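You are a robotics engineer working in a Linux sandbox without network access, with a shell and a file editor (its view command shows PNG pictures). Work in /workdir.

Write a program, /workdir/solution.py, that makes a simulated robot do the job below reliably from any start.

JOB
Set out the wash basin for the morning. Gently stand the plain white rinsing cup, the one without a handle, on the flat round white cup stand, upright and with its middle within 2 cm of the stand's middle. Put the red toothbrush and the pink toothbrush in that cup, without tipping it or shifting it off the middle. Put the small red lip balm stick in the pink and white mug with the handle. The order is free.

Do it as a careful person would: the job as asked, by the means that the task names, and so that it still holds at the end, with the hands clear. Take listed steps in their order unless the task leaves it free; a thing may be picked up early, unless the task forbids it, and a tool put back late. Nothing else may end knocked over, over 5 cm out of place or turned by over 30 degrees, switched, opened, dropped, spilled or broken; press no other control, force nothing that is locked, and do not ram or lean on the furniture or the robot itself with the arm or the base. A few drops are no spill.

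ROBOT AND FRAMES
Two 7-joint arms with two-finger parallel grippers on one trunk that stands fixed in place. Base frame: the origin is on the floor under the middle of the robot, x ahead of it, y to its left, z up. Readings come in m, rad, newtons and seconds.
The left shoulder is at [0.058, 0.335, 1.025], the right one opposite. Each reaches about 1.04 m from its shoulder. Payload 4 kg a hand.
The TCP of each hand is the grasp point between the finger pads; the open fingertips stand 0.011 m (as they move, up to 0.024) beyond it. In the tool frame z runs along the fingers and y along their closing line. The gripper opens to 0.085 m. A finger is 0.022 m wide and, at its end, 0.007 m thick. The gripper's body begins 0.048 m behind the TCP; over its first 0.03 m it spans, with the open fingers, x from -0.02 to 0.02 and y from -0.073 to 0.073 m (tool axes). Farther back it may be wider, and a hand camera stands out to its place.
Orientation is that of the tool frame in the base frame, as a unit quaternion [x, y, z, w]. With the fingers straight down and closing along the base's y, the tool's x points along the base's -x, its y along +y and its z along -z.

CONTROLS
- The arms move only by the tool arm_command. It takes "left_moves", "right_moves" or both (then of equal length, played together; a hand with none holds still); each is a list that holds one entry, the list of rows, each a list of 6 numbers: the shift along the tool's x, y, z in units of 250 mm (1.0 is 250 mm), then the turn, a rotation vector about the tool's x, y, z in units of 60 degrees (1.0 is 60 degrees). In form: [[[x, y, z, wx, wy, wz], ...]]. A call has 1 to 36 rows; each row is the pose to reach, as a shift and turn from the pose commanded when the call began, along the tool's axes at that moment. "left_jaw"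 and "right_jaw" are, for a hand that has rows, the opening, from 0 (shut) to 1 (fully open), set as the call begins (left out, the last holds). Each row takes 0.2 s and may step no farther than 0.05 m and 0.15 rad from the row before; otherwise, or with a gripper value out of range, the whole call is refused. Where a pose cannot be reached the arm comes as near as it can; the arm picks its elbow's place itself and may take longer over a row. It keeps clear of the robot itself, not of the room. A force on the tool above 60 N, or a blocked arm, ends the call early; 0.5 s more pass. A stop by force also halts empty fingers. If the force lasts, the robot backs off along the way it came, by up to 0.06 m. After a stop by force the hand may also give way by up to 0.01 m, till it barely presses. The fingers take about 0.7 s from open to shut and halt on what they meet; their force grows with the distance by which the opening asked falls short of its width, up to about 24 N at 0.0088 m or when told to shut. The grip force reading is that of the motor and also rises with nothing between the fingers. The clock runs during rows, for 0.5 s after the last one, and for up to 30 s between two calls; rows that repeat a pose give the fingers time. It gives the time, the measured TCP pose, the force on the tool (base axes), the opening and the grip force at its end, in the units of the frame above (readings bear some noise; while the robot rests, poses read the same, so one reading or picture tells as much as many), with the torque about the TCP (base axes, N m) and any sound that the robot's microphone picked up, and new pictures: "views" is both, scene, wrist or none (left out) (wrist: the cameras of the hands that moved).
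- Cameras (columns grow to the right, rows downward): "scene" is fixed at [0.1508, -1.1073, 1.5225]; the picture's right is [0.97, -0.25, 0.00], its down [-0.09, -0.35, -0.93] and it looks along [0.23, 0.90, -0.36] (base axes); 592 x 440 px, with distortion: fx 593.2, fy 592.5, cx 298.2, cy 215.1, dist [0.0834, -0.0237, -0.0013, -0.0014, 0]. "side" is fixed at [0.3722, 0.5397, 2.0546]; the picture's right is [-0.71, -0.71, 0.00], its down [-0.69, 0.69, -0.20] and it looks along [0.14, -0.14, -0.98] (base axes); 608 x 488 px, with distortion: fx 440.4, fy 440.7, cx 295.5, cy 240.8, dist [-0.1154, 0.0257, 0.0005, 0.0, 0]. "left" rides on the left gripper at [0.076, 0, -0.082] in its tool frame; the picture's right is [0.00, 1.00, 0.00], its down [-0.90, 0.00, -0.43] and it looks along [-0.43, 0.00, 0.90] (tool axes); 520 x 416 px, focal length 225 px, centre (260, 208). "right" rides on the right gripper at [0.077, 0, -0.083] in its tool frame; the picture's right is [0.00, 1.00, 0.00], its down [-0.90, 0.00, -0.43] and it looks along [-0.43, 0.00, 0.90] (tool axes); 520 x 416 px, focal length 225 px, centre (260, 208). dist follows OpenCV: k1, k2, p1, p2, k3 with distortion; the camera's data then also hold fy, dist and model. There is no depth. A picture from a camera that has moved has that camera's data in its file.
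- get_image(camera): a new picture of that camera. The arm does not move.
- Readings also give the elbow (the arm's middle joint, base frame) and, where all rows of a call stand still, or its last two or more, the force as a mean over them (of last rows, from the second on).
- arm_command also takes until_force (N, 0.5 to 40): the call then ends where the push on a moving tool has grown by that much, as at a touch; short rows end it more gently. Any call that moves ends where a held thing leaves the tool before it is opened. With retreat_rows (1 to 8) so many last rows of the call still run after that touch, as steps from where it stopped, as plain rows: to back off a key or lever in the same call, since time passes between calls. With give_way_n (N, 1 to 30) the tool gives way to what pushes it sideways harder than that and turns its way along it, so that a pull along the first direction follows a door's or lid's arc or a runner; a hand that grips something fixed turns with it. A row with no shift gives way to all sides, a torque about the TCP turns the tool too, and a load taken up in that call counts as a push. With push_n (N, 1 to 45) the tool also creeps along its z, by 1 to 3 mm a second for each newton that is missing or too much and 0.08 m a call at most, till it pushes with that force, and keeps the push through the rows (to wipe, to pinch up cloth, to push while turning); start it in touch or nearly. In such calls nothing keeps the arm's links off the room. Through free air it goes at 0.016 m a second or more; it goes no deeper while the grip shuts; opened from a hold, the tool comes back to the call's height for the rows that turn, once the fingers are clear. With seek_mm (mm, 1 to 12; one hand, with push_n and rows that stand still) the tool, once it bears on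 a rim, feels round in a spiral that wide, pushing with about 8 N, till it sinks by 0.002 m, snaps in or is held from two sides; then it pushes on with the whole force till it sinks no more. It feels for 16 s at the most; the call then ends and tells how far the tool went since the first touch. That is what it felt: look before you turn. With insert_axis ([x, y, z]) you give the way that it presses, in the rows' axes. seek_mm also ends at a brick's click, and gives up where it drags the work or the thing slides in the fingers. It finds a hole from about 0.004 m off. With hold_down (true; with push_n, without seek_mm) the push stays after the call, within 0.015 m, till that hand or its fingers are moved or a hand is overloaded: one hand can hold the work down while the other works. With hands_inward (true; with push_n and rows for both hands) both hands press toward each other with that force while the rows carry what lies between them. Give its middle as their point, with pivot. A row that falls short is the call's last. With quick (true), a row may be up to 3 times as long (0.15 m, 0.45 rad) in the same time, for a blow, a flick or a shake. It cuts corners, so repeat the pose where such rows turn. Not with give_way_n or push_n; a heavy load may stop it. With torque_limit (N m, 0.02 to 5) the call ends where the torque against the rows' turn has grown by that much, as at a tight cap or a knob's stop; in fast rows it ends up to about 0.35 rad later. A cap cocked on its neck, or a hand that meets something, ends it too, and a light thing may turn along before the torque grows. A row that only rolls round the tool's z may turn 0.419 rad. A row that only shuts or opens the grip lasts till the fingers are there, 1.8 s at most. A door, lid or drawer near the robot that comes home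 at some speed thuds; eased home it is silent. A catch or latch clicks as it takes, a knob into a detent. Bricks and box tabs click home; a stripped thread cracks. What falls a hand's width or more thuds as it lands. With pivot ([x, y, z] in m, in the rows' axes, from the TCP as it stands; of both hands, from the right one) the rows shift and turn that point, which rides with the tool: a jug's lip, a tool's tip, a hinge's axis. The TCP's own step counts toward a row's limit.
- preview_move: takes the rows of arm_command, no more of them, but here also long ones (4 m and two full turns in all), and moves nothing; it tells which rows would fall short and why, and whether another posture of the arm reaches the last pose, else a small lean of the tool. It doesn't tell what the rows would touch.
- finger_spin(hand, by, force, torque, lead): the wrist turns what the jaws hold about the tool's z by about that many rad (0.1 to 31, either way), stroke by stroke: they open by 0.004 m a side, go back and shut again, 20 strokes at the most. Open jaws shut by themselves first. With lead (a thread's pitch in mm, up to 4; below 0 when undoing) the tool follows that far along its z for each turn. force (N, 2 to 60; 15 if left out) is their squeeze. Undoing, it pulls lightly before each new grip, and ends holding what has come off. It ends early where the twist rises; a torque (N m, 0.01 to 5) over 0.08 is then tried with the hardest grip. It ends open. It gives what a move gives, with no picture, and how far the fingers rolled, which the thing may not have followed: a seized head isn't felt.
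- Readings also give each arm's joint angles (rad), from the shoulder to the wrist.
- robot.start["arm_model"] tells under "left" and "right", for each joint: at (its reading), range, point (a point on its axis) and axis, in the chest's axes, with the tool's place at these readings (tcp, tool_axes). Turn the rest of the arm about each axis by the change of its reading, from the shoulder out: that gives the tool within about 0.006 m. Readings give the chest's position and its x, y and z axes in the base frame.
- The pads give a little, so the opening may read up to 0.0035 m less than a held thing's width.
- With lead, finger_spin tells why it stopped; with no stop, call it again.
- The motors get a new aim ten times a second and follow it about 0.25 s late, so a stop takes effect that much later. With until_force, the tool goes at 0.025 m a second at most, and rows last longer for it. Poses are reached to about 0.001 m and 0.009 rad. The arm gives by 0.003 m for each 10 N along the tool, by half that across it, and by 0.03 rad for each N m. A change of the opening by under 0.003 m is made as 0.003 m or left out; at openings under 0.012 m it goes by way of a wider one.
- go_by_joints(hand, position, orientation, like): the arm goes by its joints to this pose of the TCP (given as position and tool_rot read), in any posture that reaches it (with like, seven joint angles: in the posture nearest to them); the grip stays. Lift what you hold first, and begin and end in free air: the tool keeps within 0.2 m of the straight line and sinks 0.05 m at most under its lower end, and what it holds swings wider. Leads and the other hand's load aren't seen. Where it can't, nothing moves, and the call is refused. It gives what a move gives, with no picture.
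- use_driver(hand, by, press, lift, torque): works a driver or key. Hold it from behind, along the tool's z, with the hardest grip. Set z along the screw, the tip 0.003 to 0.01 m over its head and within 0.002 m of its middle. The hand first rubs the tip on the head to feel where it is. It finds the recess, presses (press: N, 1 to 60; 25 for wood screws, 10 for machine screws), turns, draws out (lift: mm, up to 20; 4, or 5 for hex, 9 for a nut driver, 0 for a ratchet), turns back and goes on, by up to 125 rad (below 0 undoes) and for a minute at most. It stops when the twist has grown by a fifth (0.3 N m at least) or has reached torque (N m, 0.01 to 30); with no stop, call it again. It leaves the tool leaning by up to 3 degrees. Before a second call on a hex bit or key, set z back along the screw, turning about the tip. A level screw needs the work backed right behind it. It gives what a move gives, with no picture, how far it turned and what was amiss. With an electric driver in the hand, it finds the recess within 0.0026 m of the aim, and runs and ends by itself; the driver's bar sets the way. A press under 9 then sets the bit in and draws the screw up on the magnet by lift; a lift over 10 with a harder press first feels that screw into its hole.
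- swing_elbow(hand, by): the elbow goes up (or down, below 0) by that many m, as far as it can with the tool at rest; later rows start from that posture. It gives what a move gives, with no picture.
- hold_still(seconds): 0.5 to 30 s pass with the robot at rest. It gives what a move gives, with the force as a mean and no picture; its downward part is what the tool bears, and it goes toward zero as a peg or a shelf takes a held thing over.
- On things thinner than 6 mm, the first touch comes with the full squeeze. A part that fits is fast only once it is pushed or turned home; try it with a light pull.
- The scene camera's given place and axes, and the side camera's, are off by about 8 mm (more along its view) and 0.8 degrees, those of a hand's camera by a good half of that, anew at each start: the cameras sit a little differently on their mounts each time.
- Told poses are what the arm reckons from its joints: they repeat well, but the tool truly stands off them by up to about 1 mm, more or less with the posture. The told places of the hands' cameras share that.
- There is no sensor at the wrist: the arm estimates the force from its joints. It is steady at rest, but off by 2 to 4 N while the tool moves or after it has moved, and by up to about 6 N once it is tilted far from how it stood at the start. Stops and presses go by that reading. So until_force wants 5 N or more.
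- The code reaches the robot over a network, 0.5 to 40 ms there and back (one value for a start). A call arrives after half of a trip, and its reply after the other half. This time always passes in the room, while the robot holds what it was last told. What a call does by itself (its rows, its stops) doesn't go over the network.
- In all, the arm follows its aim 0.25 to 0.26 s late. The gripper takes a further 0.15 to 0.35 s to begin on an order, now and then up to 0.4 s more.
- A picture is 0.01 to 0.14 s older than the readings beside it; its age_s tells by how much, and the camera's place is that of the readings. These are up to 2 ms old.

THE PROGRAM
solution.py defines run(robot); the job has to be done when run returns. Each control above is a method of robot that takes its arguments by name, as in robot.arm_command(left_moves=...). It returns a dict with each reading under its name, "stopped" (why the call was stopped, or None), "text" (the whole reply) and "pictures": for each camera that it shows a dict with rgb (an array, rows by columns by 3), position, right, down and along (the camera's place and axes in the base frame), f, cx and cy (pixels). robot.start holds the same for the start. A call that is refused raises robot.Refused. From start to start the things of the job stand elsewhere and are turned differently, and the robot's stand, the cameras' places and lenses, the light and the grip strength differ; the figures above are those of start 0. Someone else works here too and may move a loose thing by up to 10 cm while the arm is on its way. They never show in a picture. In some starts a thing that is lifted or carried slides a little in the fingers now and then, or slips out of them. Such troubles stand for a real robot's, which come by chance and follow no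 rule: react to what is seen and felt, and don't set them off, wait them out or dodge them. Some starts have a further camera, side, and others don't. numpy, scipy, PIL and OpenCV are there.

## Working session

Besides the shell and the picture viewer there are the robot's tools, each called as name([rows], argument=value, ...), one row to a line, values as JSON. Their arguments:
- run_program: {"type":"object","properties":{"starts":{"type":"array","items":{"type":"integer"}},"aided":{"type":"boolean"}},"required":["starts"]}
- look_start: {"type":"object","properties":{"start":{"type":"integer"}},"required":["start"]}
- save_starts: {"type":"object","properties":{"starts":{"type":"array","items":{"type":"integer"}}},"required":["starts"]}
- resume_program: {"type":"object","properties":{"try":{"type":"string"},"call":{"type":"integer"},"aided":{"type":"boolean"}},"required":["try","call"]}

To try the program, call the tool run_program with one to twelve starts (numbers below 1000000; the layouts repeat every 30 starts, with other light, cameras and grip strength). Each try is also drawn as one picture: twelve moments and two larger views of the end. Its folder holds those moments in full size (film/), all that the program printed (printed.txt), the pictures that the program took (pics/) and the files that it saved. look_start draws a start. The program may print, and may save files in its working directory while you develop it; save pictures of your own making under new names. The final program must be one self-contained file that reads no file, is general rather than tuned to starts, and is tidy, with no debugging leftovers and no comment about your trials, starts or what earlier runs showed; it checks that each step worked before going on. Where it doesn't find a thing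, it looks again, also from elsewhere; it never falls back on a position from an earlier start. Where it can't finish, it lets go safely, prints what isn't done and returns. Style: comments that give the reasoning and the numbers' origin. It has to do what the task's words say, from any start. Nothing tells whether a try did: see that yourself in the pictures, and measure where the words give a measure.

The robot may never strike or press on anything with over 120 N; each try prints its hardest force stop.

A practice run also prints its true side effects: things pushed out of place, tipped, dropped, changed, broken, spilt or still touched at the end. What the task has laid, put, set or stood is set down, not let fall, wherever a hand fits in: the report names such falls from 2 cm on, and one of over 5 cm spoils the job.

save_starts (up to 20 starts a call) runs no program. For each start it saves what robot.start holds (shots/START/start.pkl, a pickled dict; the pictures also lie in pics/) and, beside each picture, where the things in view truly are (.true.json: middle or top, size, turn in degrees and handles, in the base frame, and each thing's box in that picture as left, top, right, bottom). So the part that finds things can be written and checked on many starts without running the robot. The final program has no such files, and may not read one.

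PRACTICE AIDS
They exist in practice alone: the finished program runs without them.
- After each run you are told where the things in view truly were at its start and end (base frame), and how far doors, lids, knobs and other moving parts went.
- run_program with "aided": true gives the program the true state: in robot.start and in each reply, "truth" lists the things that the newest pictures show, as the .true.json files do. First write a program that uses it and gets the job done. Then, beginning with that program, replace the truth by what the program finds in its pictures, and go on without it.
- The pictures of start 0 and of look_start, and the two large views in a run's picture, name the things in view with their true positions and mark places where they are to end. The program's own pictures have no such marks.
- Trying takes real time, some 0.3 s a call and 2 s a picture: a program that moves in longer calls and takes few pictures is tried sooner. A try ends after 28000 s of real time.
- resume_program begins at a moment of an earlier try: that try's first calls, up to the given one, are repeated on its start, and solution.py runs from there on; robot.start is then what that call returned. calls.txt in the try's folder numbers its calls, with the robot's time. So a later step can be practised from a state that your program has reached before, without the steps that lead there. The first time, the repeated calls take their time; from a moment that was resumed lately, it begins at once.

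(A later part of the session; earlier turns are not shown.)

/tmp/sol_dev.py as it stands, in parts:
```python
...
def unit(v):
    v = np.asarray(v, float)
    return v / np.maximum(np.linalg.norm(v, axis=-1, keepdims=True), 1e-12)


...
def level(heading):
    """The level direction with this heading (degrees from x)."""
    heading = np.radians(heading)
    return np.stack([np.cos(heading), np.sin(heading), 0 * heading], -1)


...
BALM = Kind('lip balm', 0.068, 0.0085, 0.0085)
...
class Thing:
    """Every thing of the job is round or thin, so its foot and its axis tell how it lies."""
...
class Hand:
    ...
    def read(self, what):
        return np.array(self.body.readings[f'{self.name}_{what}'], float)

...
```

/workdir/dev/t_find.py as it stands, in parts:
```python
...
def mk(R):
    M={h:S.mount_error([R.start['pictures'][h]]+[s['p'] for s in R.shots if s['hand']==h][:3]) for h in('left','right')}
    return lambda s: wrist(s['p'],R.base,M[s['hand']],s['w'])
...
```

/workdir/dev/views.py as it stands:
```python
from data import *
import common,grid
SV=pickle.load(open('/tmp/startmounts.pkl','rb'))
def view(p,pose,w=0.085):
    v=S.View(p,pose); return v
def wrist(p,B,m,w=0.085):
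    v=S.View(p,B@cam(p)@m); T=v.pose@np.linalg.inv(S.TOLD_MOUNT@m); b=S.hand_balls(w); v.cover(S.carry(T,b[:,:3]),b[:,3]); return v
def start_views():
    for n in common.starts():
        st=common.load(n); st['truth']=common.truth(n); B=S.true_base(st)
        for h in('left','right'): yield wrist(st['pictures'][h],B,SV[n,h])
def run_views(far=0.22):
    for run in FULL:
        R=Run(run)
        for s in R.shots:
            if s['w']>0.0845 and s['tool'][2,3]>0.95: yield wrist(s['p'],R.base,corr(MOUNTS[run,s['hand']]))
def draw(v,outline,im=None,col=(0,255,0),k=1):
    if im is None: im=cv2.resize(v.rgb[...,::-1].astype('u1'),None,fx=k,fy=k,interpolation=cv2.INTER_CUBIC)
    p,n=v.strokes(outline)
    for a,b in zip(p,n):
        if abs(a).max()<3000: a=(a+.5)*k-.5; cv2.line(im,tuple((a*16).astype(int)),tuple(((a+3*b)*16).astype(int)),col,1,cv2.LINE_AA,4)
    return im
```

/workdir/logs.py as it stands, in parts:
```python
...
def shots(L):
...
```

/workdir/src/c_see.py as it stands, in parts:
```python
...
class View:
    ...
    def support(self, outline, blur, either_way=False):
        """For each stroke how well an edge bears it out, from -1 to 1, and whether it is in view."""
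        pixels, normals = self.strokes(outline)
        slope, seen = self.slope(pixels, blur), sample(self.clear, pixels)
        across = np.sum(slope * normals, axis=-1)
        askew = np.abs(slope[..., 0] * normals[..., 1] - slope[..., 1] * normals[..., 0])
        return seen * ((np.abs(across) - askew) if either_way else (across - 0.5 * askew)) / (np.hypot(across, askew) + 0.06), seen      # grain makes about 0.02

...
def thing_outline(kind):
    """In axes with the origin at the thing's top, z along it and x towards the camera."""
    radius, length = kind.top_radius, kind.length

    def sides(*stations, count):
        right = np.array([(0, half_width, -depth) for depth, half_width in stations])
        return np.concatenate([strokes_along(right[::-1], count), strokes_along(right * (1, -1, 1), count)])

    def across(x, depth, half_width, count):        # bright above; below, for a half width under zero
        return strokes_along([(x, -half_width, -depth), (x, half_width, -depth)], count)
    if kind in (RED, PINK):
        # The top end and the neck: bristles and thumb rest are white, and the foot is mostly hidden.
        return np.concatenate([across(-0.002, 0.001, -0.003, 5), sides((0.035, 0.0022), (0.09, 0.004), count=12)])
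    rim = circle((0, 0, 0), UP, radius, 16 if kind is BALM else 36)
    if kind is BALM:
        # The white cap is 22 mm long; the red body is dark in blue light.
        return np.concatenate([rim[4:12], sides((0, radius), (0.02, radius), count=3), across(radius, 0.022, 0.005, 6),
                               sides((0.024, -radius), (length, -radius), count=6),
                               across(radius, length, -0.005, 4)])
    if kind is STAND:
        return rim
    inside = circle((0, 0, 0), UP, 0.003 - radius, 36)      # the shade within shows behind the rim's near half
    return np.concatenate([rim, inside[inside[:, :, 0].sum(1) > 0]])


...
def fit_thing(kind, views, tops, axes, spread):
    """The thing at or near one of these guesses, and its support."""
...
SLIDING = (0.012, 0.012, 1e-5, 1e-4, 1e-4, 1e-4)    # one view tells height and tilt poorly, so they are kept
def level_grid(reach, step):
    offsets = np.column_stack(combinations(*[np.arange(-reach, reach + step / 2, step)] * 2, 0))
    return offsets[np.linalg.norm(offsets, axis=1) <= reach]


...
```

```bash
cd /workdir && python3 - <<'E'
s=open('src/c_see.py').read()
s=s.replace("np.concatenate([rim[4:12], sides(","np.concatenate([rim, sides(").replace("16 if kind is BALM else 36","20 if kind is BALM else 36")
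s+='''

def find_again(thing, views):
    """The thing within 15 mm of where it was, and its support."""
    return fit_thing(thing.kind, views, thing.top + level_grid(0.015, 0.002), thing.axis, SLIDING)
'''
open('src/c_see.py','w').write(s)
E
cat > dev/t_again.py <<'E'
import sys; sys.path.insert(0,'/workdir/dev')
from t_find import *
OFF={S.RED:(-0.0012,0.0036,0),S.PINK:(0.0033,0,0)}
def true(s,k): return S.Thing(k,s['things'][k][0]+OFF.get(k,0)-S.UP*k.length/2,S.UP)
if __name__=='__main__':
  rng=np.random.default_rng(0)
  for run in FULL:
    R=Run(run); V=mk(R); o=[]; first=[j for j,s in enumerate(R.shots) if j and (s['w']<0.02 or 0.066<s['w']<0.074) and not(R.shots[j-1]['w']<0.02 or 0.066<R.shots[j-1]['w']<0.074)]
    for j,k in zip(first,(S.CUP,S.RED,S.PINK,S.BALM)):
        for s in R.shots[j-2:j]:
            t=true(s,k); v=V(s); f,sup=S.find_again(S.Thing(k,t.foot+(0.004,-0.003,0),S.UP),[v]); e=(f.top-t.top)*1000; a=S.unit(s['tool'][:3,2]*(1,1,0))
            bad=max(S.find_again(S.Thing(k,t.foot+rng.uniform(0.035,0.08)*S.level(rng.uniform(0,360)),S.UP),[v])[1] for _ in range(5))
            o.append('%4.1f %4.1f %.2f/%.2f|'%(e@a,e@s['tool'][:3,1],sup,bad))
    print(R.name[-2:],*o)
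E
python3 dev/t_again.py
```

```text
10 -2.3  0.6 0.65/0.04| -0.7  0.3 0.42/0.02|  0.3 -1.7 0.82/0.00|  0.8 -1.0 0.78/0.26|  1.6 -0.2 0.74/0.69|  4.0 -0.1 0.74/0.67| -0.8  1.0 0.03/0.05|  0.0 16.6 0.00/0.10|
t3 -1.2  1.3 0.42/-0.00|  0.1  0.0 0.30/-0.04|  1.6 -0.2 0.87/0.28|  1.0 -0.3 0.86/0.00|  2.2  0.6 0.74/0.33|  2.8  0.5 0.77/0.00| -0.6  0.2 0.14/0.28| -1.2  0.3 0.10/0.03|
t4 -0.8  2.0 0.50/0.06|  0.7  0.4 0.47/-0.03|  1.8  0.1 0.85/0.33|  1.1  0.5 0.78/0.00|  4.0  0.8 0.78/0.00|  2.5  0.5 0.79/0.26|  0.8  0.3 0.04/0.12|  6.0 15.3 -0.04/0.21|
32 -1.8 -0.5 0.74/-0.01| -0.8  0.3 0.45/0.05|  1.4 -0.9 0.88/0.02|  0.5 -0.7 0.74/0.22|  2.9 -0.0 0.78/0.64|  2.7 -0.2 0.76/0.14| -0.9 -0.2 0.37/0.04| -0.9 -0.7 0.29/0.09|
36 -0.3  2.4 0.49/0.05|  0.7  0.5 0.34/-0.03|  1.8  0.6 0.85/0.00|  1.6  1.0 0.83/0.20|  2.7 -0.0 0.79/0.00|  1.9 -0.0 0.74/0.22|  0.1 -0.4 0.37/0.19| -0.4 -0.1 0.28/0.11|
37 -1.7  0.9 0.65/-0.09|  0.2  1.1 0.63/0.04|  0.9  0.5 0.87/0.08|  0.8  0.5 0.70/0.01|  2.8  1.0 0.80/0.47|  2.7  1.1 0.80/0.45| -1.1  2.1 0.49/0.04| -1.4  1.7 0.24/0.10|
38 -0.1 -0.7 0.48/0.00|  1.4 -2.3 0.48/0.05|  2.3 -2.4 0.88/0.62|  1.3 -1.8 0.87/0.25|  2.8 -1.6 0.76/0.03|  2.8 -1.3 0.78/0.00|  1.6 -0.4 0.55/0.21|  1.2 -0.5 0.39/0.05|
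39 -0.2  1.9 0.47/-0.09|  0.7 -0.2 0.45/-0.03|  1.5 -1.0 0.87/0.72|  1.0 -0.4 0.85/0.00|  2.9 -0.4 0.77/0.00|  3.4 -0.3 0.78/0.00| -0.8 -0.0 0.38/0.04| -1.2  0.2 0.27/0.04|
41 -2.2  0.5 0.67/-0.02| -1.3  0.4 0.53/-0.03| -2.2  0.3 0.80/0.70| -0.3  0.4 0.52/0.13|  2.7 -0.0 0.77/0.26|  1.7 -0.2 0.77/0.00|  0.2  0.2 0.25/0.10| -0.4  0.6 0.29/0.04|
44 -2.2 -0.7 0.62/-0.03| -0.5 -0.5 0.36/-0.02|  0.6 -1.1 0.84/0.01|  0.2 -1.2 0.78/0.19|  1.7 -0.6 0.75/0.65|  2.2 -0.2 0.68/0.00| -0.7 -1.7 0.41/0.11| -0.8 -1.1 0.28/0.13|
50 -0.0 -0.1 0.71/-0.04|  1.5  0.1 0.55/-0.02|  1.5  0.4 0.81/0.07|  1.5 -0.0 0.71/0.11|  2.9 -0.5 0.78/0.58|  3.2 -0.6 0.79/0.00|  0.2 -0.1 0.60/0.26|  0.5 -0.3 0.53/0.15|
```

```bash
cd /workdir && ls -la . src dev && cat build.sh && cat src/a_geom.py
```

```text
.:
total 144
drwxr-xr-x 10 agent agent  4096 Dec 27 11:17 .
drwxr-xr-x 22 root  root   4096 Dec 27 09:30 ..
drwxr-xr-x  2 agent agent  4096 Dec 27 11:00 __pycache__
-rw-r--r--  1 agent agent  2567 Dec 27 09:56 ba.py
-rwxr-xr-x  1 agent agent   188 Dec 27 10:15 build.sh
-rw-r--r--  1 agent agent  1591 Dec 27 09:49 common.py
-rw-r--r--  1 agent agent   180 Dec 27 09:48 crop.py
drwxr-xr-x  2 agent agent  4096 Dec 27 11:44 dev
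-rw-r--r--  1 agent agent   819 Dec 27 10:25 grid.py
-rw-r--r--  1 agent agent   410 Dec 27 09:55 lm.py
-rw-r--r--  1 agent agent   625 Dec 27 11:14 logs.py
-rw-r--r--  1 agent agent  1224 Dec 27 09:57 m1.py
-rw-r--r--  1 agent agent  1935 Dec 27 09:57 m2.py
-rw-r--r--  1 agent agent   503 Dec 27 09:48 mont.py
-rw-r--r--  1 agent agent  1702 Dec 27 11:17 mounts.pkl
-rw-r--r--  1 agent agent  1393 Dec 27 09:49 ortho.py
-rw-r--r--  1 agent agent  1974 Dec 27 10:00 ov.py
drwxr-xr-x  2 agent agent  4096 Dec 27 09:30 pics
drwxr-xr-x 18 agent agent  4096 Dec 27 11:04 runs
drwxr-xr-x 35 agent agent  4096 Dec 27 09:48 shots
-rw-r--r--  1 agent agent 41828 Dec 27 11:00 solution.py
drwxr-xr-x  2 agent agent  4096 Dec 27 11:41 src
drwxr-xr-x  3 agent agent  4096 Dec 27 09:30 start0
-rw-r--r--  1 agent agent   522 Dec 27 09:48 tab.py
-rw-r--r--  1 agent agent  2019 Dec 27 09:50 tri.py
drwxr-xr-x  2 agent agent  4096 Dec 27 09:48 v

dev:
total 88
drwxr-xr-x  2 agent agent 4096 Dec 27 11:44 .
drwxr-xr-x 10 agent agent 4096 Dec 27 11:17 ..
-rw-r--r--  1 agent agent 2190 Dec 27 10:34 aided.py
-rw-r--r--  1 agent agent  162 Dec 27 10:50 all.sh
-rw-r--r--  1 agent agent 2209 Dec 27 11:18 data.py
-rw-r--r--  1 agent agent 4553 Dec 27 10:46 fake.py
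-rw-r--r--  1 agent agent 1735 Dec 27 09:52 kin.py
-rw-r--r--  1 agent agent  684 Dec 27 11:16 mounts.py
-rw-r--r--  1 agent agent  430 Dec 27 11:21 ortho2.py
-rw-r--r--  1 agent agent 1288 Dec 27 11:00 rec.py
-rw-r--r--  1 agent agent 3340 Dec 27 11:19 sil.py
-rw-r--r--  1 agent agent  872 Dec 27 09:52 t1.py
-rw-r--r--  1 agent agent 1990 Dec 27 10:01 t2.py
-rw-r--r--  1 agent agent 1772 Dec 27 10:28 t3.py
-rw-r--r--  1 agent agent  941 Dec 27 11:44 t_again.py
-rw-r--r--  1 agent agent 1277 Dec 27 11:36 t_find.py
-rw-r--r--  1 agent agent 1053 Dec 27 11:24 t_reg.py
-rw-r--r--  1 agent agent 1200 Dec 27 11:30 t_round.py
-rw-r--r--  1 agent agent 1580 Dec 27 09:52 tour.py
-rw-r--r--  1 agent agent 1058 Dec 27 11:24 views.py
-rw-r--r--  1 agent agent 1175 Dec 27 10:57 why.py

src:
total 72
drwxr-xr-x  2 agent agent  4096 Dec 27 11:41 .
drwxr-xr-x 10 agent agent  4096 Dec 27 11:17 ..
-rw-r--r--  1 agent agent 10388 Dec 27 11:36 a_geom.py
-rw-r--r--  1 agent agent 15064 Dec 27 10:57 b_arm.py
-rw-r--r--  1 agent agent 17551 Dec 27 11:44 c_see.py
-rw-r--r--  1 agent agent 12869 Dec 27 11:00 d_job.py
#!/bin/bash
# build.sh [extra dev files]: solution.py = the src parts (+ extras)
cd /workdir; cat src/[a-z]_*.py "$@" > solution.py; python3 -m py_compile solution.py && wc -l solution.py
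"""Sets out the wash basin: cup on its stand, two toothbrushes in it, lip balm in the mug.

The program finds the basin in the pictures and works in the basin's frame: origin on the
floor under the middle of the bowl, x towards the mirror, y to the left, z up, in metres.
Each step starts from a fresh look and ends with one, so a thing that was moved or has
slipped is simply taken up again from where it is seen.
"""
import copy
from dataclasses import dataclass

import cv2
import numpy as np
from scipy import ndimage
from scipy.spatial.transform import Rotation

UP = np.array([0.0, 0.0, 1.0])


class Setback(Exception):
    """A step did not go as planned; the hand is empty and the step may be tried anew."""


# ---------------------------------------------------------------- poses

def unit(v):
    v = np.asarray(v, float)
    return v / np.maximum(np.linalg.norm(v, axis=-1, keepdims=True), 1e-12)


def turn(rotation_vector):
    v = np.asarray(rotation_vector, float)
    return Rotation.from_rotvec(v.reshape(-1, 3)).as_matrix().reshape(v.shape[:-1] + (3, 3))


def turn_of(matrix):
    return Rotation.from_matrix(matrix.reshape(-1, 3, 3)).as_rotvec().reshape(matrix.shape[:-1])


def turn_between(a, b):
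    """The least turn that brings direction a to direction b."""
    axis = np.cross(a, b)
    angle = np.arctan2(np.linalg.norm(axis, axis=-1), np.sum(a * b, axis=-1))
    return turn(unit(axis) * angle[..., None])


def make_pose(position, axes=np.eye(3)):
    """4 x 4 pose(s); like the other helpers it takes whole arrays of them."""
    position = np.asarray(position, float)
    pose = np.zeros(np.broadcast_shapes(position.shape[:-1], axes.shape[:-2]) + (4, 4))
    pose[..., :3, :3], pose[..., :3, 3], pose[..., 3, 3] = axes, position, 1.0
    return pose


def carry(pose, points):
    """Points (n, 3) given in a pose's axes, seen from outside: (..., n, 3)."""
    return np.asarray(points) @ np.swapaxes(pose[..., :3, :3], -1, -2) + pose[..., None, :3, 3]


def shifted(pose, by):
    return make_pose(pose[..., :3, 3] + by, pose[..., :3, :3])


def backed(pose, distance):
    """The tool drawn back along its fingers."""
    return shifted(pose, -distance * pose[..., :3, 2])


def between(a, b, shares):
    """Poses on the straight way from a to b: (..., len(shares), 4, 4)."""
    shares = np.asarray(shares, float)[:, None]
    a, b = a[..., None, :, :], b[..., None, :, :]
    swing = turn_of(np.swapaxes(a[..., :3, :3], -1, -2) @ b[..., :3, :3])
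    return make_pose(a[..., :3, 3] + shares * (b - a)[..., :3, 3], a[..., :3, :3] @ turn(shares * swing))


def level(heading):
    """The level direction with this heading (degrees from x)."""
    heading = np.radians(heading)
    return np.stack([np.cos(heading), np.sin(heading), 0 * heading], -1)


def heading_of(direction):
    return np.degrees(np.arctan2(direction[..., 1], direction[..., 0]))


def aim(heading, pitch):
    """Tool axes with the fingers pitched down by so many degrees, jaws level, camera on top."""
    ahead, pitch = level(heading), np.radians(np.asarray(pitch, float))[..., None]
    z = ahead * np.cos(pitch) - UP * np.sin(pitch)
    x = ahead * np.sin(pitch) + UP * np.cos(pitch)
    return np.stack([x, np.cross(z, x), z], -1)


def combinations(*values):
    return [grid.ravel() for grid in np.meshgrid(*values, indexing='ij')]


# ---------------------------------------------------------------- shapes
# A shape is a function that tells how far points are from it.

def box(x, y, z):
    low, high = np.array([x, y, z], float).T

    def distance(p):
        out = np.maximum(low - p, p - high)
        return np.linalg.norm(np.maximum(out, 0), axis=-1) + np.minimum(out.max(-1), 0)
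    return distance


def rod(a, b, radius):
    a, along = np.asarray(a, float), np.subtract(b, a)

    def distance(p):
        share = np.clip((p - a) @ along / (along @ along), 0, 1)
        return np.linalg.norm(p - a - share[..., None] * along, axis=-1) - radius
    return distance


def turned_shape(foot, axis, profile, wall):
    """A hollow round thing, from its wall's line as (radius, height) points."""
    pieces = [rod(a, b, wall / 2) for a, b in zip(profile, profile[1:])]

    def distance(p):
        height = (p - foot) @ axis
        radius = np.linalg.norm(p - foot - height[..., None] * axis, axis=-1)
        return np.min([piece(np.stack([radius, height], -1)) for piece in pieces], axis=0)
    return distance


def clearance(centres, radii, shapes):
    """The least gap between a set of balls (..., n, 3) and the shapes."""
    return np.min([(shape(centres) - radii).min(-1) for shape in shapes], axis=0)


# ---------------------------------------------------------------- the basin and what is round it
# Measured by triangulation with the hand camera; counter, bowl and wall also by touch.

COUNTER = 0.790
BOWL_FLOOR = 0.643


def bowl_share(p):
    """0 in the middle of the bowl, 1 on its rim, a rounded oblong of 0.38 by 0.58 m."""
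    return np.cbrt(np.abs(p[..., 0] / 0.192) ** 3 + np.abs(p[..., 1] / 0.288) ** 3)


def surface_height(p):
    """The bowl's floor is flat over its inner 55 % and then curves up to the counter."""
    return BOWL_FLOOR + (COUNTER - BOWL_FLOOR) * np.clip((bowl_share(p) - 0.55) / 0.45, 0, 1) ** 2.2


def front_edge(y):
    """The counter's front bows out towards the user."""
    return -0.238 + np.interp(np.abs(y), [0, 0.1, 0.2, 0.3, 0.4, 0.5], [0, 0.007, 0.027, 0.057, 0.09, 0.123])


def on_basin(p, margin=0.0):
    x, y = p[..., 0], p[..., 1]
    return (x > front_edge(y) + margin) & (x < 0.26 - margin) & (np.abs(y) < 0.5 - margin)


def basin_top(p):
    """Height over the counter or bowl; on the bowl's steep wall the true gap is about half of it."""
    share = bowl_share(p)
    over = (p[..., 2] - surface_height(p)) * np.where((share > 0.7) & (share < 1), 0.55, 1.0)
    return np.maximum(over, front_edge(p[..., 1]) - p[..., 0])


def splashback(p):
    """It leans back by 30 degrees from the counter's rear edge."""
    return (0.25 - p[..., 0]) * 0.866 + (p[..., 2] - COUNTER) * 0.5


ROOM = [
    basin_top,
    splashback,
    box((0.31, 1), (-1, 1), (0, 3)),                     # back wall
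    box((-0.37, 1), (-1, -0.501), (0, 3)),               # side wall
    box((-0.225, -0.082), (-0.6, -0.425), (0.74, 1.27)),  # hanging towel
    box((-0.26, -0.045), (-0.6, -0.435), (1.22, 1.45)),  # towel ring
    box((-0.50, 0.3), (0.522, 1.2), (0, 1.04)),          # washing machine
    box((-0.30, 0.1), (0.57, 1.2), (1.0, 1.13)),         # tissue box on it
    box((0.21, 1), (-1, 1), (1.10, 3)),                  # mirror cabinet
    box((0.16, 1), (0.26, 0.51), (1.11, 3)),             # its left door, which stands ajar
    box((0.225, 1), (-0.33, 0.06), (0, 0.875)),          # ledge of the tap
    rod((0.185, -0.064, 0.912), (0.28, -0.064, 0.92), 0.033),   # spout
    rod((0.205, -0.268, 0.93), (0.28, -0.268, 0.91), 0.028),    # tap lever
    rod((0.263, 0.022, 0.86), (0.263, 0.022, 0.89), 0.015),     # drain knob
    rod((0.281, -0.392, 0.948), (0.29, -0.392, 1.0), 0.04),     # hanging sponge
    # Keep-out zones for the toiletries that are no part of the job.
    rod((0.105, -0.398, 0.80), (0.105, -0.398, 0.89), 0.019),   # toothpaste tube
    box((0.097, 0.113), (-0.425, -0.371), (0.87, 0.946)),       # its flat end
    rod((0.171, -0.430, 0.80), (0.171, -0.430, 0.965), 0.012),  # blue toothbrush
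    rod((0.143, -0.316, 0.80), (0.144, -0.317, 0.947), 0.007),  # white toothbrush
    box((0.162, 0.236), (0.225, 0.315), (0.7, 0.815)),          # soap
]


# ---------------------------------------------------------------- the things of the job

@dataclass(frozen=True)
class Kind:
    """Measures of a thing: length from foot to top, radius at the foot and at the top."""
    name: str
    length: float
    foot_radius: float
    top_radius: float
    floor: float = 0.0      # height of a vessel's inner floor; 0 for a solid thing


CUP = Kind('rinsing cup', 0.085, 0.028, 0.0365, floor=0.004)
MUG = Kind('mug', 0.060, 0.028, 0.036, floor=0.004)
STAND = Kind('cup stand', 0.012, 0.046, 0.046)
RED = Kind('red toothbrush', 0.175, 0.006, 0.006)
PINK = Kind('pink toothbrush', 0.155, 0.006, 0.006)
BALM = Kind('lip balm', 0.068, 0.0085, 0.0085)


@dataclass
class Thing:
    """Every thing of the job is round or thin, so its foot and its axis tell how it lies."""
    kind: Kind
    foot: np.ndarray
    axis: np.ndarray

    def at(self, height):
        return self.foot + np.multiply.outer(height, self.axis)

    @property
    def top(self):
        return self.at(self.kind.length)

    @property
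    def middle(self):
        return self.at(self.kind.length / 2)

    @property
    def tilt(self):
        return np.degrees(np.arccos(np.clip(self.axis[2], -1, 1)))

    def moved(self, pose):
        return Thing(self.kind, carry(pose, [self.foot])[0], pose[:3, :3] @ self.axis)

    def apart(self, other):
        return max(np.linalg.norm(self.foot - other.foot), np.linalg.norm(self.top - other.top))

    def ring(self, height, radius, count=48):
        """Points round the axis, and the outward direction at each."""
        outward = level(np.arange(count) * 360 / count) @ turn_between(UP, self.axis).T
        return self.at(height) + radius * outward, outward

    def shape(self):
        kind = self.kind
        if kind.floor:
            profile = [(0, 0.003), (kind.foot_radius - 0.002, 0.003), (kind.top_radius - 0.002, kind.length - 0.002)]
            return turned_shape(self.foot, self.axis, profile, 0.004)
        if kind is STAND:
            return turned_shape(self.foot, self.axis, [(0, 0.006), (kind.top_radius - 0.006, 0.006)], kind.length)
        radius = kind.top_radius
        return rod(self.at(radius / 2), self.at(kind.length - radius / 2), radius)

    def balls(self):
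        """The thing as rows of x, y, z, radius, for when it rides in the hand."""
        kind = self.kind
        if kind.floor:
            rings = [self.ring(0.003 + share * (kind.length - 0.006), radius - 0.003, 16)[0] for share, radius
                     in zip((0, 0.5, 1), np.linspace(kind.foot_radius, kind.top_radius, 3))]
            return np.c_[np.vstack(rings), np.full(48, 0.003)]
        radius = kind.top_radius
        centres = self.at(np.arange(radius, kind.length, 0.012))
        return np.c_[centres, np.full(len(centres), radius)]
```

```bash
cd /workdir && cat src/b_arm.py
```

```text
# ---------------------------------------------------------------- the arms

FULL_OPENING = 0.085
UPPER_ARM, FOREARM, WRIST_TO_TCP = 0.421, 0.314, 0.310     # from the arm model's joint points
LINK_RADIUS = 0.055


def fingertip(opening):
    """How far the tips stand beyond the TCP: they swing on links of 57 mm (0.011 open, 0.024 shut)."""
    return np.sqrt(0.0572 ** 2 - (opening / 2 - 0.0048) ** 2) - 0.033


def hand_balls(opening):
    """Fingers, palm, camera and wrist as rows of x, y, z, radius in the tool's axes.

    The measures come from the robot's description and from its pictures.
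    """
    inner, tip = opening / 2, fingertip(opening)
    knuckle = np.array([inner + 0.008, tip - 0.048])
    heel = knuckle + (0.018, -0.007)
    crank = np.array([0.055, -0.067]) + np.array([0.007, -0.024]) * opening / FULL_OPENING
    links = [((inner + 0.0035, tip - 0.0035), (inner + 0.0035, tip - 0.034), 5, (-0.0075, 0, 0.0075), 0.0035),
             ((inner + 0.008, tip - 0.014), knuckle + (0.002, 0.008), 3, (0,), 0.007),
             (knuckle, (0.0127, -0.081), 5, (-0.013, 0, 0.013), 0.0065),
             (heel, crank, 5, (-0.007, 0.007), 0.007)]
    balls = [(x, side * y, z, radius) for a, b, count, xs, radius in links
             for y, z in np.linspace(a, b, count) for x in xs for side in (-1, 1)]
    balls += [(0, y, -0.056, 0.008) for y in (-0.009, 0, 0.009)]                          # palm plate
    balls += [(x, y, -0.086, 0.02) for x in (-0.017, 0.017) for y in (-0.02, 0.02)]       # palm
    balls += [(0, 0, -0.11, 0.04), (0, 0, -0.14, 0.043), (-0.047, 0, -0.107, 0.022)]      # body, plug
    balls += [(0, 0, z, 0.048) for z in (-0.18, -0.22, -0.26)] + [(0, 0, -WRIST_TO_TCP, 0.065)]
    balls += [(0.086, 0, -0.098, 0.026), (0.055, 0, -0.112, 0.016)]                       # camera, bracket
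    balls += [(0.058, y, -0.158, 0.02) for y in (-0.03, 0, 0.03)]                         # wrist housing
    return np.array(balls)


def euler_angles(axes):
    """The turns about z, y and z again that give these axes, the middle one positive."""
    return np.stack([np.arctan2(axes[..., 1, 2], axes[..., 0, 2]), np.arccos(np.clip(axes[..., 2, 2], -1, 1)),
                     np.arctan2(axes[..., 2, 1], -axes[..., 2, 0])], -1)


class Chain:
    """One arm's joints in the base frame, built from the robot's own arm model."""

    def __init__(self, start, name):
        model = start['arm_model'][name]
        chest = make_pose(start['chest position'], np.array(start['chest axes'], float).T)
        self.zero, self.stops = np.array(model['at']), np.array(model['range'])
        self.points = carry(chest, model['point'])
        self.axes = unit(np.array(model['axis']) @ chest[:3, :3].T)
        self.tool = chest @ make_pose(model['tcp'], Rotation.from_matrix(np.array(model['tool_axes']).T).as_matrix())
        self.senses = np.sign(self.forward(np.zeros(7))[2].sum(1))      # the two arms are mirror images

    def forward(self, angles):
        """The tool's pose, and a point and the axis of each joint."""
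        spins = turn(self.axes * (angles - self.zero)[..., None])
        links = make_pose(self.points - (spins @ self.points[:, :, None])[..., 0], spins)
        for joint in range(1, 7):
            links[..., joint, :, :] = links[..., joint - 1, :, :] @ links[..., joint, :, :]
        points = carry(links, self.points[:, None])[..., 0, :]
        return links[..., 6, :, :] @ self.tool, points, (links[..., :3, :3] @ self.axes[:, :, None])[..., 0]

    def room(self, angles):
        """How far the nearest joint is from its stop; below zero beyond it."""
        return np.minimum(angles - self.stops[:, 0], self.stops[:, 1] - angles).min(-1)

    def posture(self, poses, swivel):
        """Joint angles for tool poses, and the span from shoulder to wrist.

        The elbow is swung to the left of its highest place by the swivel. This is the ideal arm,
        with ball joints for shoulder and wrist; the real one differs by a centimetre.
        """
        reach = backed(poses, WRIST_TO_TCP)[..., :3, 3] - self.points[1]
        span, along = np.linalg.norm(reach, axis=-1, keepdims=True), unit(reach)
        ahead = np.minimum((UPPER_ARM ** 2 - FOREARM ** 2 + span ** 2) / (2 * span), UPPER_ARM - 1e-4)
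        upward = unit(UP - along[..., 2:] * along)
        outward = np.cos(swivel) * upward + np.sin(swivel) * np.cross(upward, along)
        elbow = ahead * along + np.sqrt(UPPER_ARM ** 2 - ahead ** 2) * outward
        upper, fore, hinge = unit(elbow), unit(reach - elbow), np.cross(outward, along)
        shoulder_axes, forearm_axes = (np.stack([np.cross(hinge, z), hinge, z], -1) for z in (upper, fore))
        wrist_axes = np.swapaxes(forearm_axes, -1, -2) @ (poses[..., :3, :3] * (-1, -1, 1))
        bend = np.arccos(np.clip(np.sum(upper * fore, axis=-1, keepdims=True), -1, 1))
        angles = self.senses * np.concatenate([euler_angles(shoulder_axes), bend, euler_angles(wrist_axes)], -1)
        flipped = (angles * (1, 1, 1, 1, 1, -1, 1) + np.pi * np.array([1, 1, 1, 1, 2, 1, 2])) % (2 * np.pi) - np.pi
        return np.where((self.room(flipped) > self.room(angles) + 0.1)[..., None], flipped, angles), span[..., 0]

    def solve(self, goal, angles):
        """The least change of the joints that reaches the goal, as the arm itself does; None if none."""
        for _ in range(60):
            pose, points, axes = self.forward(angles)
            miss = np.r_[goal[:3, 3] - pose[:3, 3], 0.3 * turn_of(goal[:3, :3] @ pose[:3, :3].T)]
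            if np.linalg.norm(miss) < 5e-4:
                return angles
            jacobian = np.vstack([np.cross(axes, pose[:3, 3] - points).T, 0.3 * axes.T])
            step = jacobian.T @ np.linalg.solve(jacobian @ jacobian.T + 1e-4 * np.eye(6), miss)
            angles = np.clip(angles + step * min(1, 0.3 / np.abs(step).max()), *self.stops.T)
        return None

    def follow(self, poses, angles):
        """The postures that the arm will take along a row of poses; None if it would fall short."""
        postures = []
        for pose in poses:
            angles = self.solve(pose, angles)
            if angles is None:
                return None
            postures.append(angles)
        return np.array(postures)


class Body:
    """The robot, its newest readings, and where it stands before the basin."""

    def __init__(self, robot):
        self.robot, self.readings = robot, robot.start
        self.base = np.eye(4)       # the base frame's pose in the basin frame

    def call(self, control, **arguments):
        self.readings = getattr(self.robot, control)(**arguments)
        return self.readings


class Hand:
    """One arm with its gripper, commanded in the basin frame."""

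    FREE, LADEN, NEAR, TOUCHING = 0.035, 0.018, 0.008, 0.0015      # metres a row of 0.2 s

    def __init__(self, body, name):
        self.body, self.name = body, name
        self.chain = Chain(body.robot.start, name)
        self.swivel = 0.0       # where the elbow is to be kept, see Chain.posture

    def read(self, what):
        return np.array(self.body.readings[f'{self.name}_{what}'], float)

    @property
    def pose(self):
        return self.body.base @ make_pose(self.read('position'), Rotation.from_quat(self.read('tool_rot')).as_matrix())

    @property
    def opening(self):
        return float(np.clip(self.read('grip_width'), 0, FULL_OPENING))

    @property
    def shoulder(self):
        return carry(self.body.base, self.chain.points[1:2])[0]

    def in_base(self, poses):
        return np.linalg.inv(self.body.base) @ poses

    def links(self, angles):
        """The tool's pose, and points along upper arm and forearm."""
        tool, points, _ = self.chain.forward(angles)
        shoulder, elbow, wrist = (points[..., joint, :] for joint in (1, 3, 5))
        line = np.concatenate([np.linspace(shoulder, elbow, 5, axis=-2)[..., 2:, :],
                               np.linspace(elbow, wrist, 5, axis=-2)[..., 1:, :]], axis=-2)
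        return self.body.base @ tool, carry(self.body.base, line)

    def shapes(self):
        tool, line = self.links(self.read('joint angles'))
        corners = [self.shoulder, line[2], line[-1], tool[:3, 3]]
        return [rod(a, b, 0.08) for a, b in zip(corners, corners[1:])]

    def strain(self, poses):
        """A cost, in metres, for tool poses that the arm reaches badly or not at all."""
        angles, span = self.chain.posture(self.in_base(poses), self.swivel)
        short = np.maximum(span - 0.72, 0) + 0.3 * np.maximum(0.2 - self.chain.room(angles), 0)     # 0.735 m stretched
        crowding = np.maximum(0.03 - clearance(self.links(angles)[1], LINK_RADIUS, ROOM), 0)
        return 2 * short + crowding + 0.01 * np.maximum(1 - np.abs(angles[..., 5]) / 0.4, 0)     # a straight wrist may flip

    def steps(self, goals, step, start=None):
        """Poses a row apart that lead through the goals; a row turns by 0.14 rad at most."""
        poses = [self.pose if start is None else start]
        for goal in goals:
            change = np.linalg.inv(poses[-1]) @ goal
            count = max(np.linalg.norm(change[:3, 3]) / step, np.linalg.norm(turn_of(change[:3, :3])) / min(6 * step, 0.14))
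            poses.extend(between(poses[-1], goal, np.linspace(0, 1, int(count) + 2)[1:]))
        return np.array(poses[1:])

    def move(self, goals, step, opening=None, **options):
        """Goes straight through the goals. Tells why it stopped early, or None."""
        poses = self.steps(goals, step)
        for first in range(0, len(poses), 34):
            change = np.linalg.inv(self.pose) @ poses[first:first + 34]
            rows = np.c_[change[:, :3, 3] / 0.25, turn_of(change[:, :3, :3]) / np.radians(60)].tolist()
            if first + 34 >= len(poses):
                rows += 2 * rows[-1:]       # the arm follows 0.25 s late; let it come to rest
            arguments = {f'{self.name}_moves': [rows], **options}
            if opening is not None:
                arguments[f'{self.name}_jaw'] = float(np.clip(opening / FULL_OPENING, 0, 1))
            stopped = self.body.call('arm_command', **arguments)['stopped']
            if stopped:
                return stopped
        return None

    def move_joints(self, postures):
        """Goes through postures so close together that the robot has no choice of the way."""
        for like in postures:
            tool = self.chain.forward(like)[0]
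            try:
                reply = self.body.call('go_by_joints', hand=self.name, position=tool[:3, 3].tolist(), like=like.tolist(),
                                       orientation=Rotation.from_matrix(tool[:3, :3]).as_quat().tolist())
            except self.body.robot.Refused as refusal:
                return str(refusal)
            if reply['stopped'] or np.abs(self.read('joint angles') - like).max() > 0.4:
                return reply['stopped'] or 'the arm took another posture'
        return None

    def grip(self, opening):
        """Sets the opening with the arm at rest; the fingers may take 1.5 s in all."""
        self.body.call('arm_command', **{f'{self.name}_moves': [[[0.0] * 6] * 6],
                                         f'{self.name}_jaw': float(np.clip(opening / FULL_OPENING, 0, 1))})

    def detours(self, goal, balls, shapes, margin):
        """Lists of poses that end at the goal: the straight way, then ways by two via poses, best first."""
        yield [goal]
        chance, count = np.random.default_rng(0), 150
        offsets = chance.normal(size=(count, 1, 3)) + 0.5 * chance.normal(size=(count, 2, 3))
        thirds = between(self.pose, goal, [1 / 3, 2 / 3])
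        vias = shifted(thirds, offsets * np.linspace(0, 0.15, count)[:, None, None])
        corners = np.concatenate([np.tile(self.pose, (count, 1, 1, 1)), vias, np.tile(goal, (count, 1, 1, 1))], axis=1)
        ways = between(corners[:, :-1], corners[:, 1:], np.linspace(0, 1, 8)[1:]).reshape(count, -1, 4, 4)
        lacking = np.maximum(margin - clearance(carry(ways, balls[:, :3]), balls[:, 3], shapes), 0)
        lengths = np.linalg.norm(np.diff(corners[..., :3, 3], axis=1), axis=-1).sum(1)
        for best in np.argsort(lengths + 30 * (lacking.mean(1) + lacking.max(1)))[:30]:
            yield list(corners[best, 1:])

    def travel(self, goal, balls, shapes, laden, onward):
        """Goes round the shapes to the goal, fit to go on through the onward poses. Tells why not, or None.

        By rows the tool goes straight, but the posture drifts. So rows serve while the joints stay
        off their stops and the elbow near its place; else the arm goes by its joints, which sets it right.
        """
        chain, now, margin = self.chain, self.read('joint angles'), 0.01 if laden else 0.03
        end = chain.solve(self.in_base(goal), chain.posture(self.in_base(goal), self.swivel)[0])
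        if end is None:
            return 'out of reach'

        def gap(postures):
            tools, line = self.links(postures)
            return min(clearance(carry(tools, balls[:, :3]), balls[:, 3], shapes).min(),
                       clearance(line, LINK_RADIUS, shapes).min())

        def by_rows(corners):
            way = chain.follow(self.in_base(self.steps(corners, 0.015)), now)
            if way is None or chain.room(way).min() < min(0.1, chain.room(now) - 0.01):
                return -np.inf
            rest = chain.follow(self.in_base(self.steps([goal, *onward], 0.015, goal)), way[-1])
            if rest is None or chain.room(rest).min() < 0.15 or clearance(self.links(rest)[1], LINK_RADIUS, shapes).min() < 0.01:
                return -np.inf
            return gap(way) if laden or np.abs(way[-1] - end)[[0, 2]].max() < 0.8 else -np.inf

        enough, plans = min(margin, gap(np.array([now, end]))) - 0.002, []
        for number, corners in enumerate(self.detours(goal, balls, shapes, margin)):
            plans.append((by_rows(corners), corners, None))
            if plans[-1][0] < enough and (not laden or number > 10):
                # Every other detour has the elbow up, where it is clear of everything.
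                vias = chain.posture(self.in_base(np.array(corners)), self.swivel * (number % 2))[0][:-1]
                stations = np.clip([now, *vias, end], *(chain.stops + (0.03, -0.03)).T)
                plans.append((gap(joint_steps(stations, 0.04)), None, joint_steps(stations, 0.7)))
            if plans[-1][0] >= enough:
                break
        least, corners, postures = max(plans, key=lambda plan: plan[0])
        if least < min(0.002, enough):
            return 'no clear way'
        if corners is None:
            return self.move_joints(postures) or self.move([goal], self.LADEN)
        return self.move(corners, self.LADEN if laden else self.FREE)


def joint_steps(stations, step):
    """Postures on the straight lines between these, no joint turning by more than the step."""
    return np.vstack([np.linspace(a, b, int(np.abs(b - a).max() / step) + 2)[1:] for a, b in zip(stations, stations[1:])])
```

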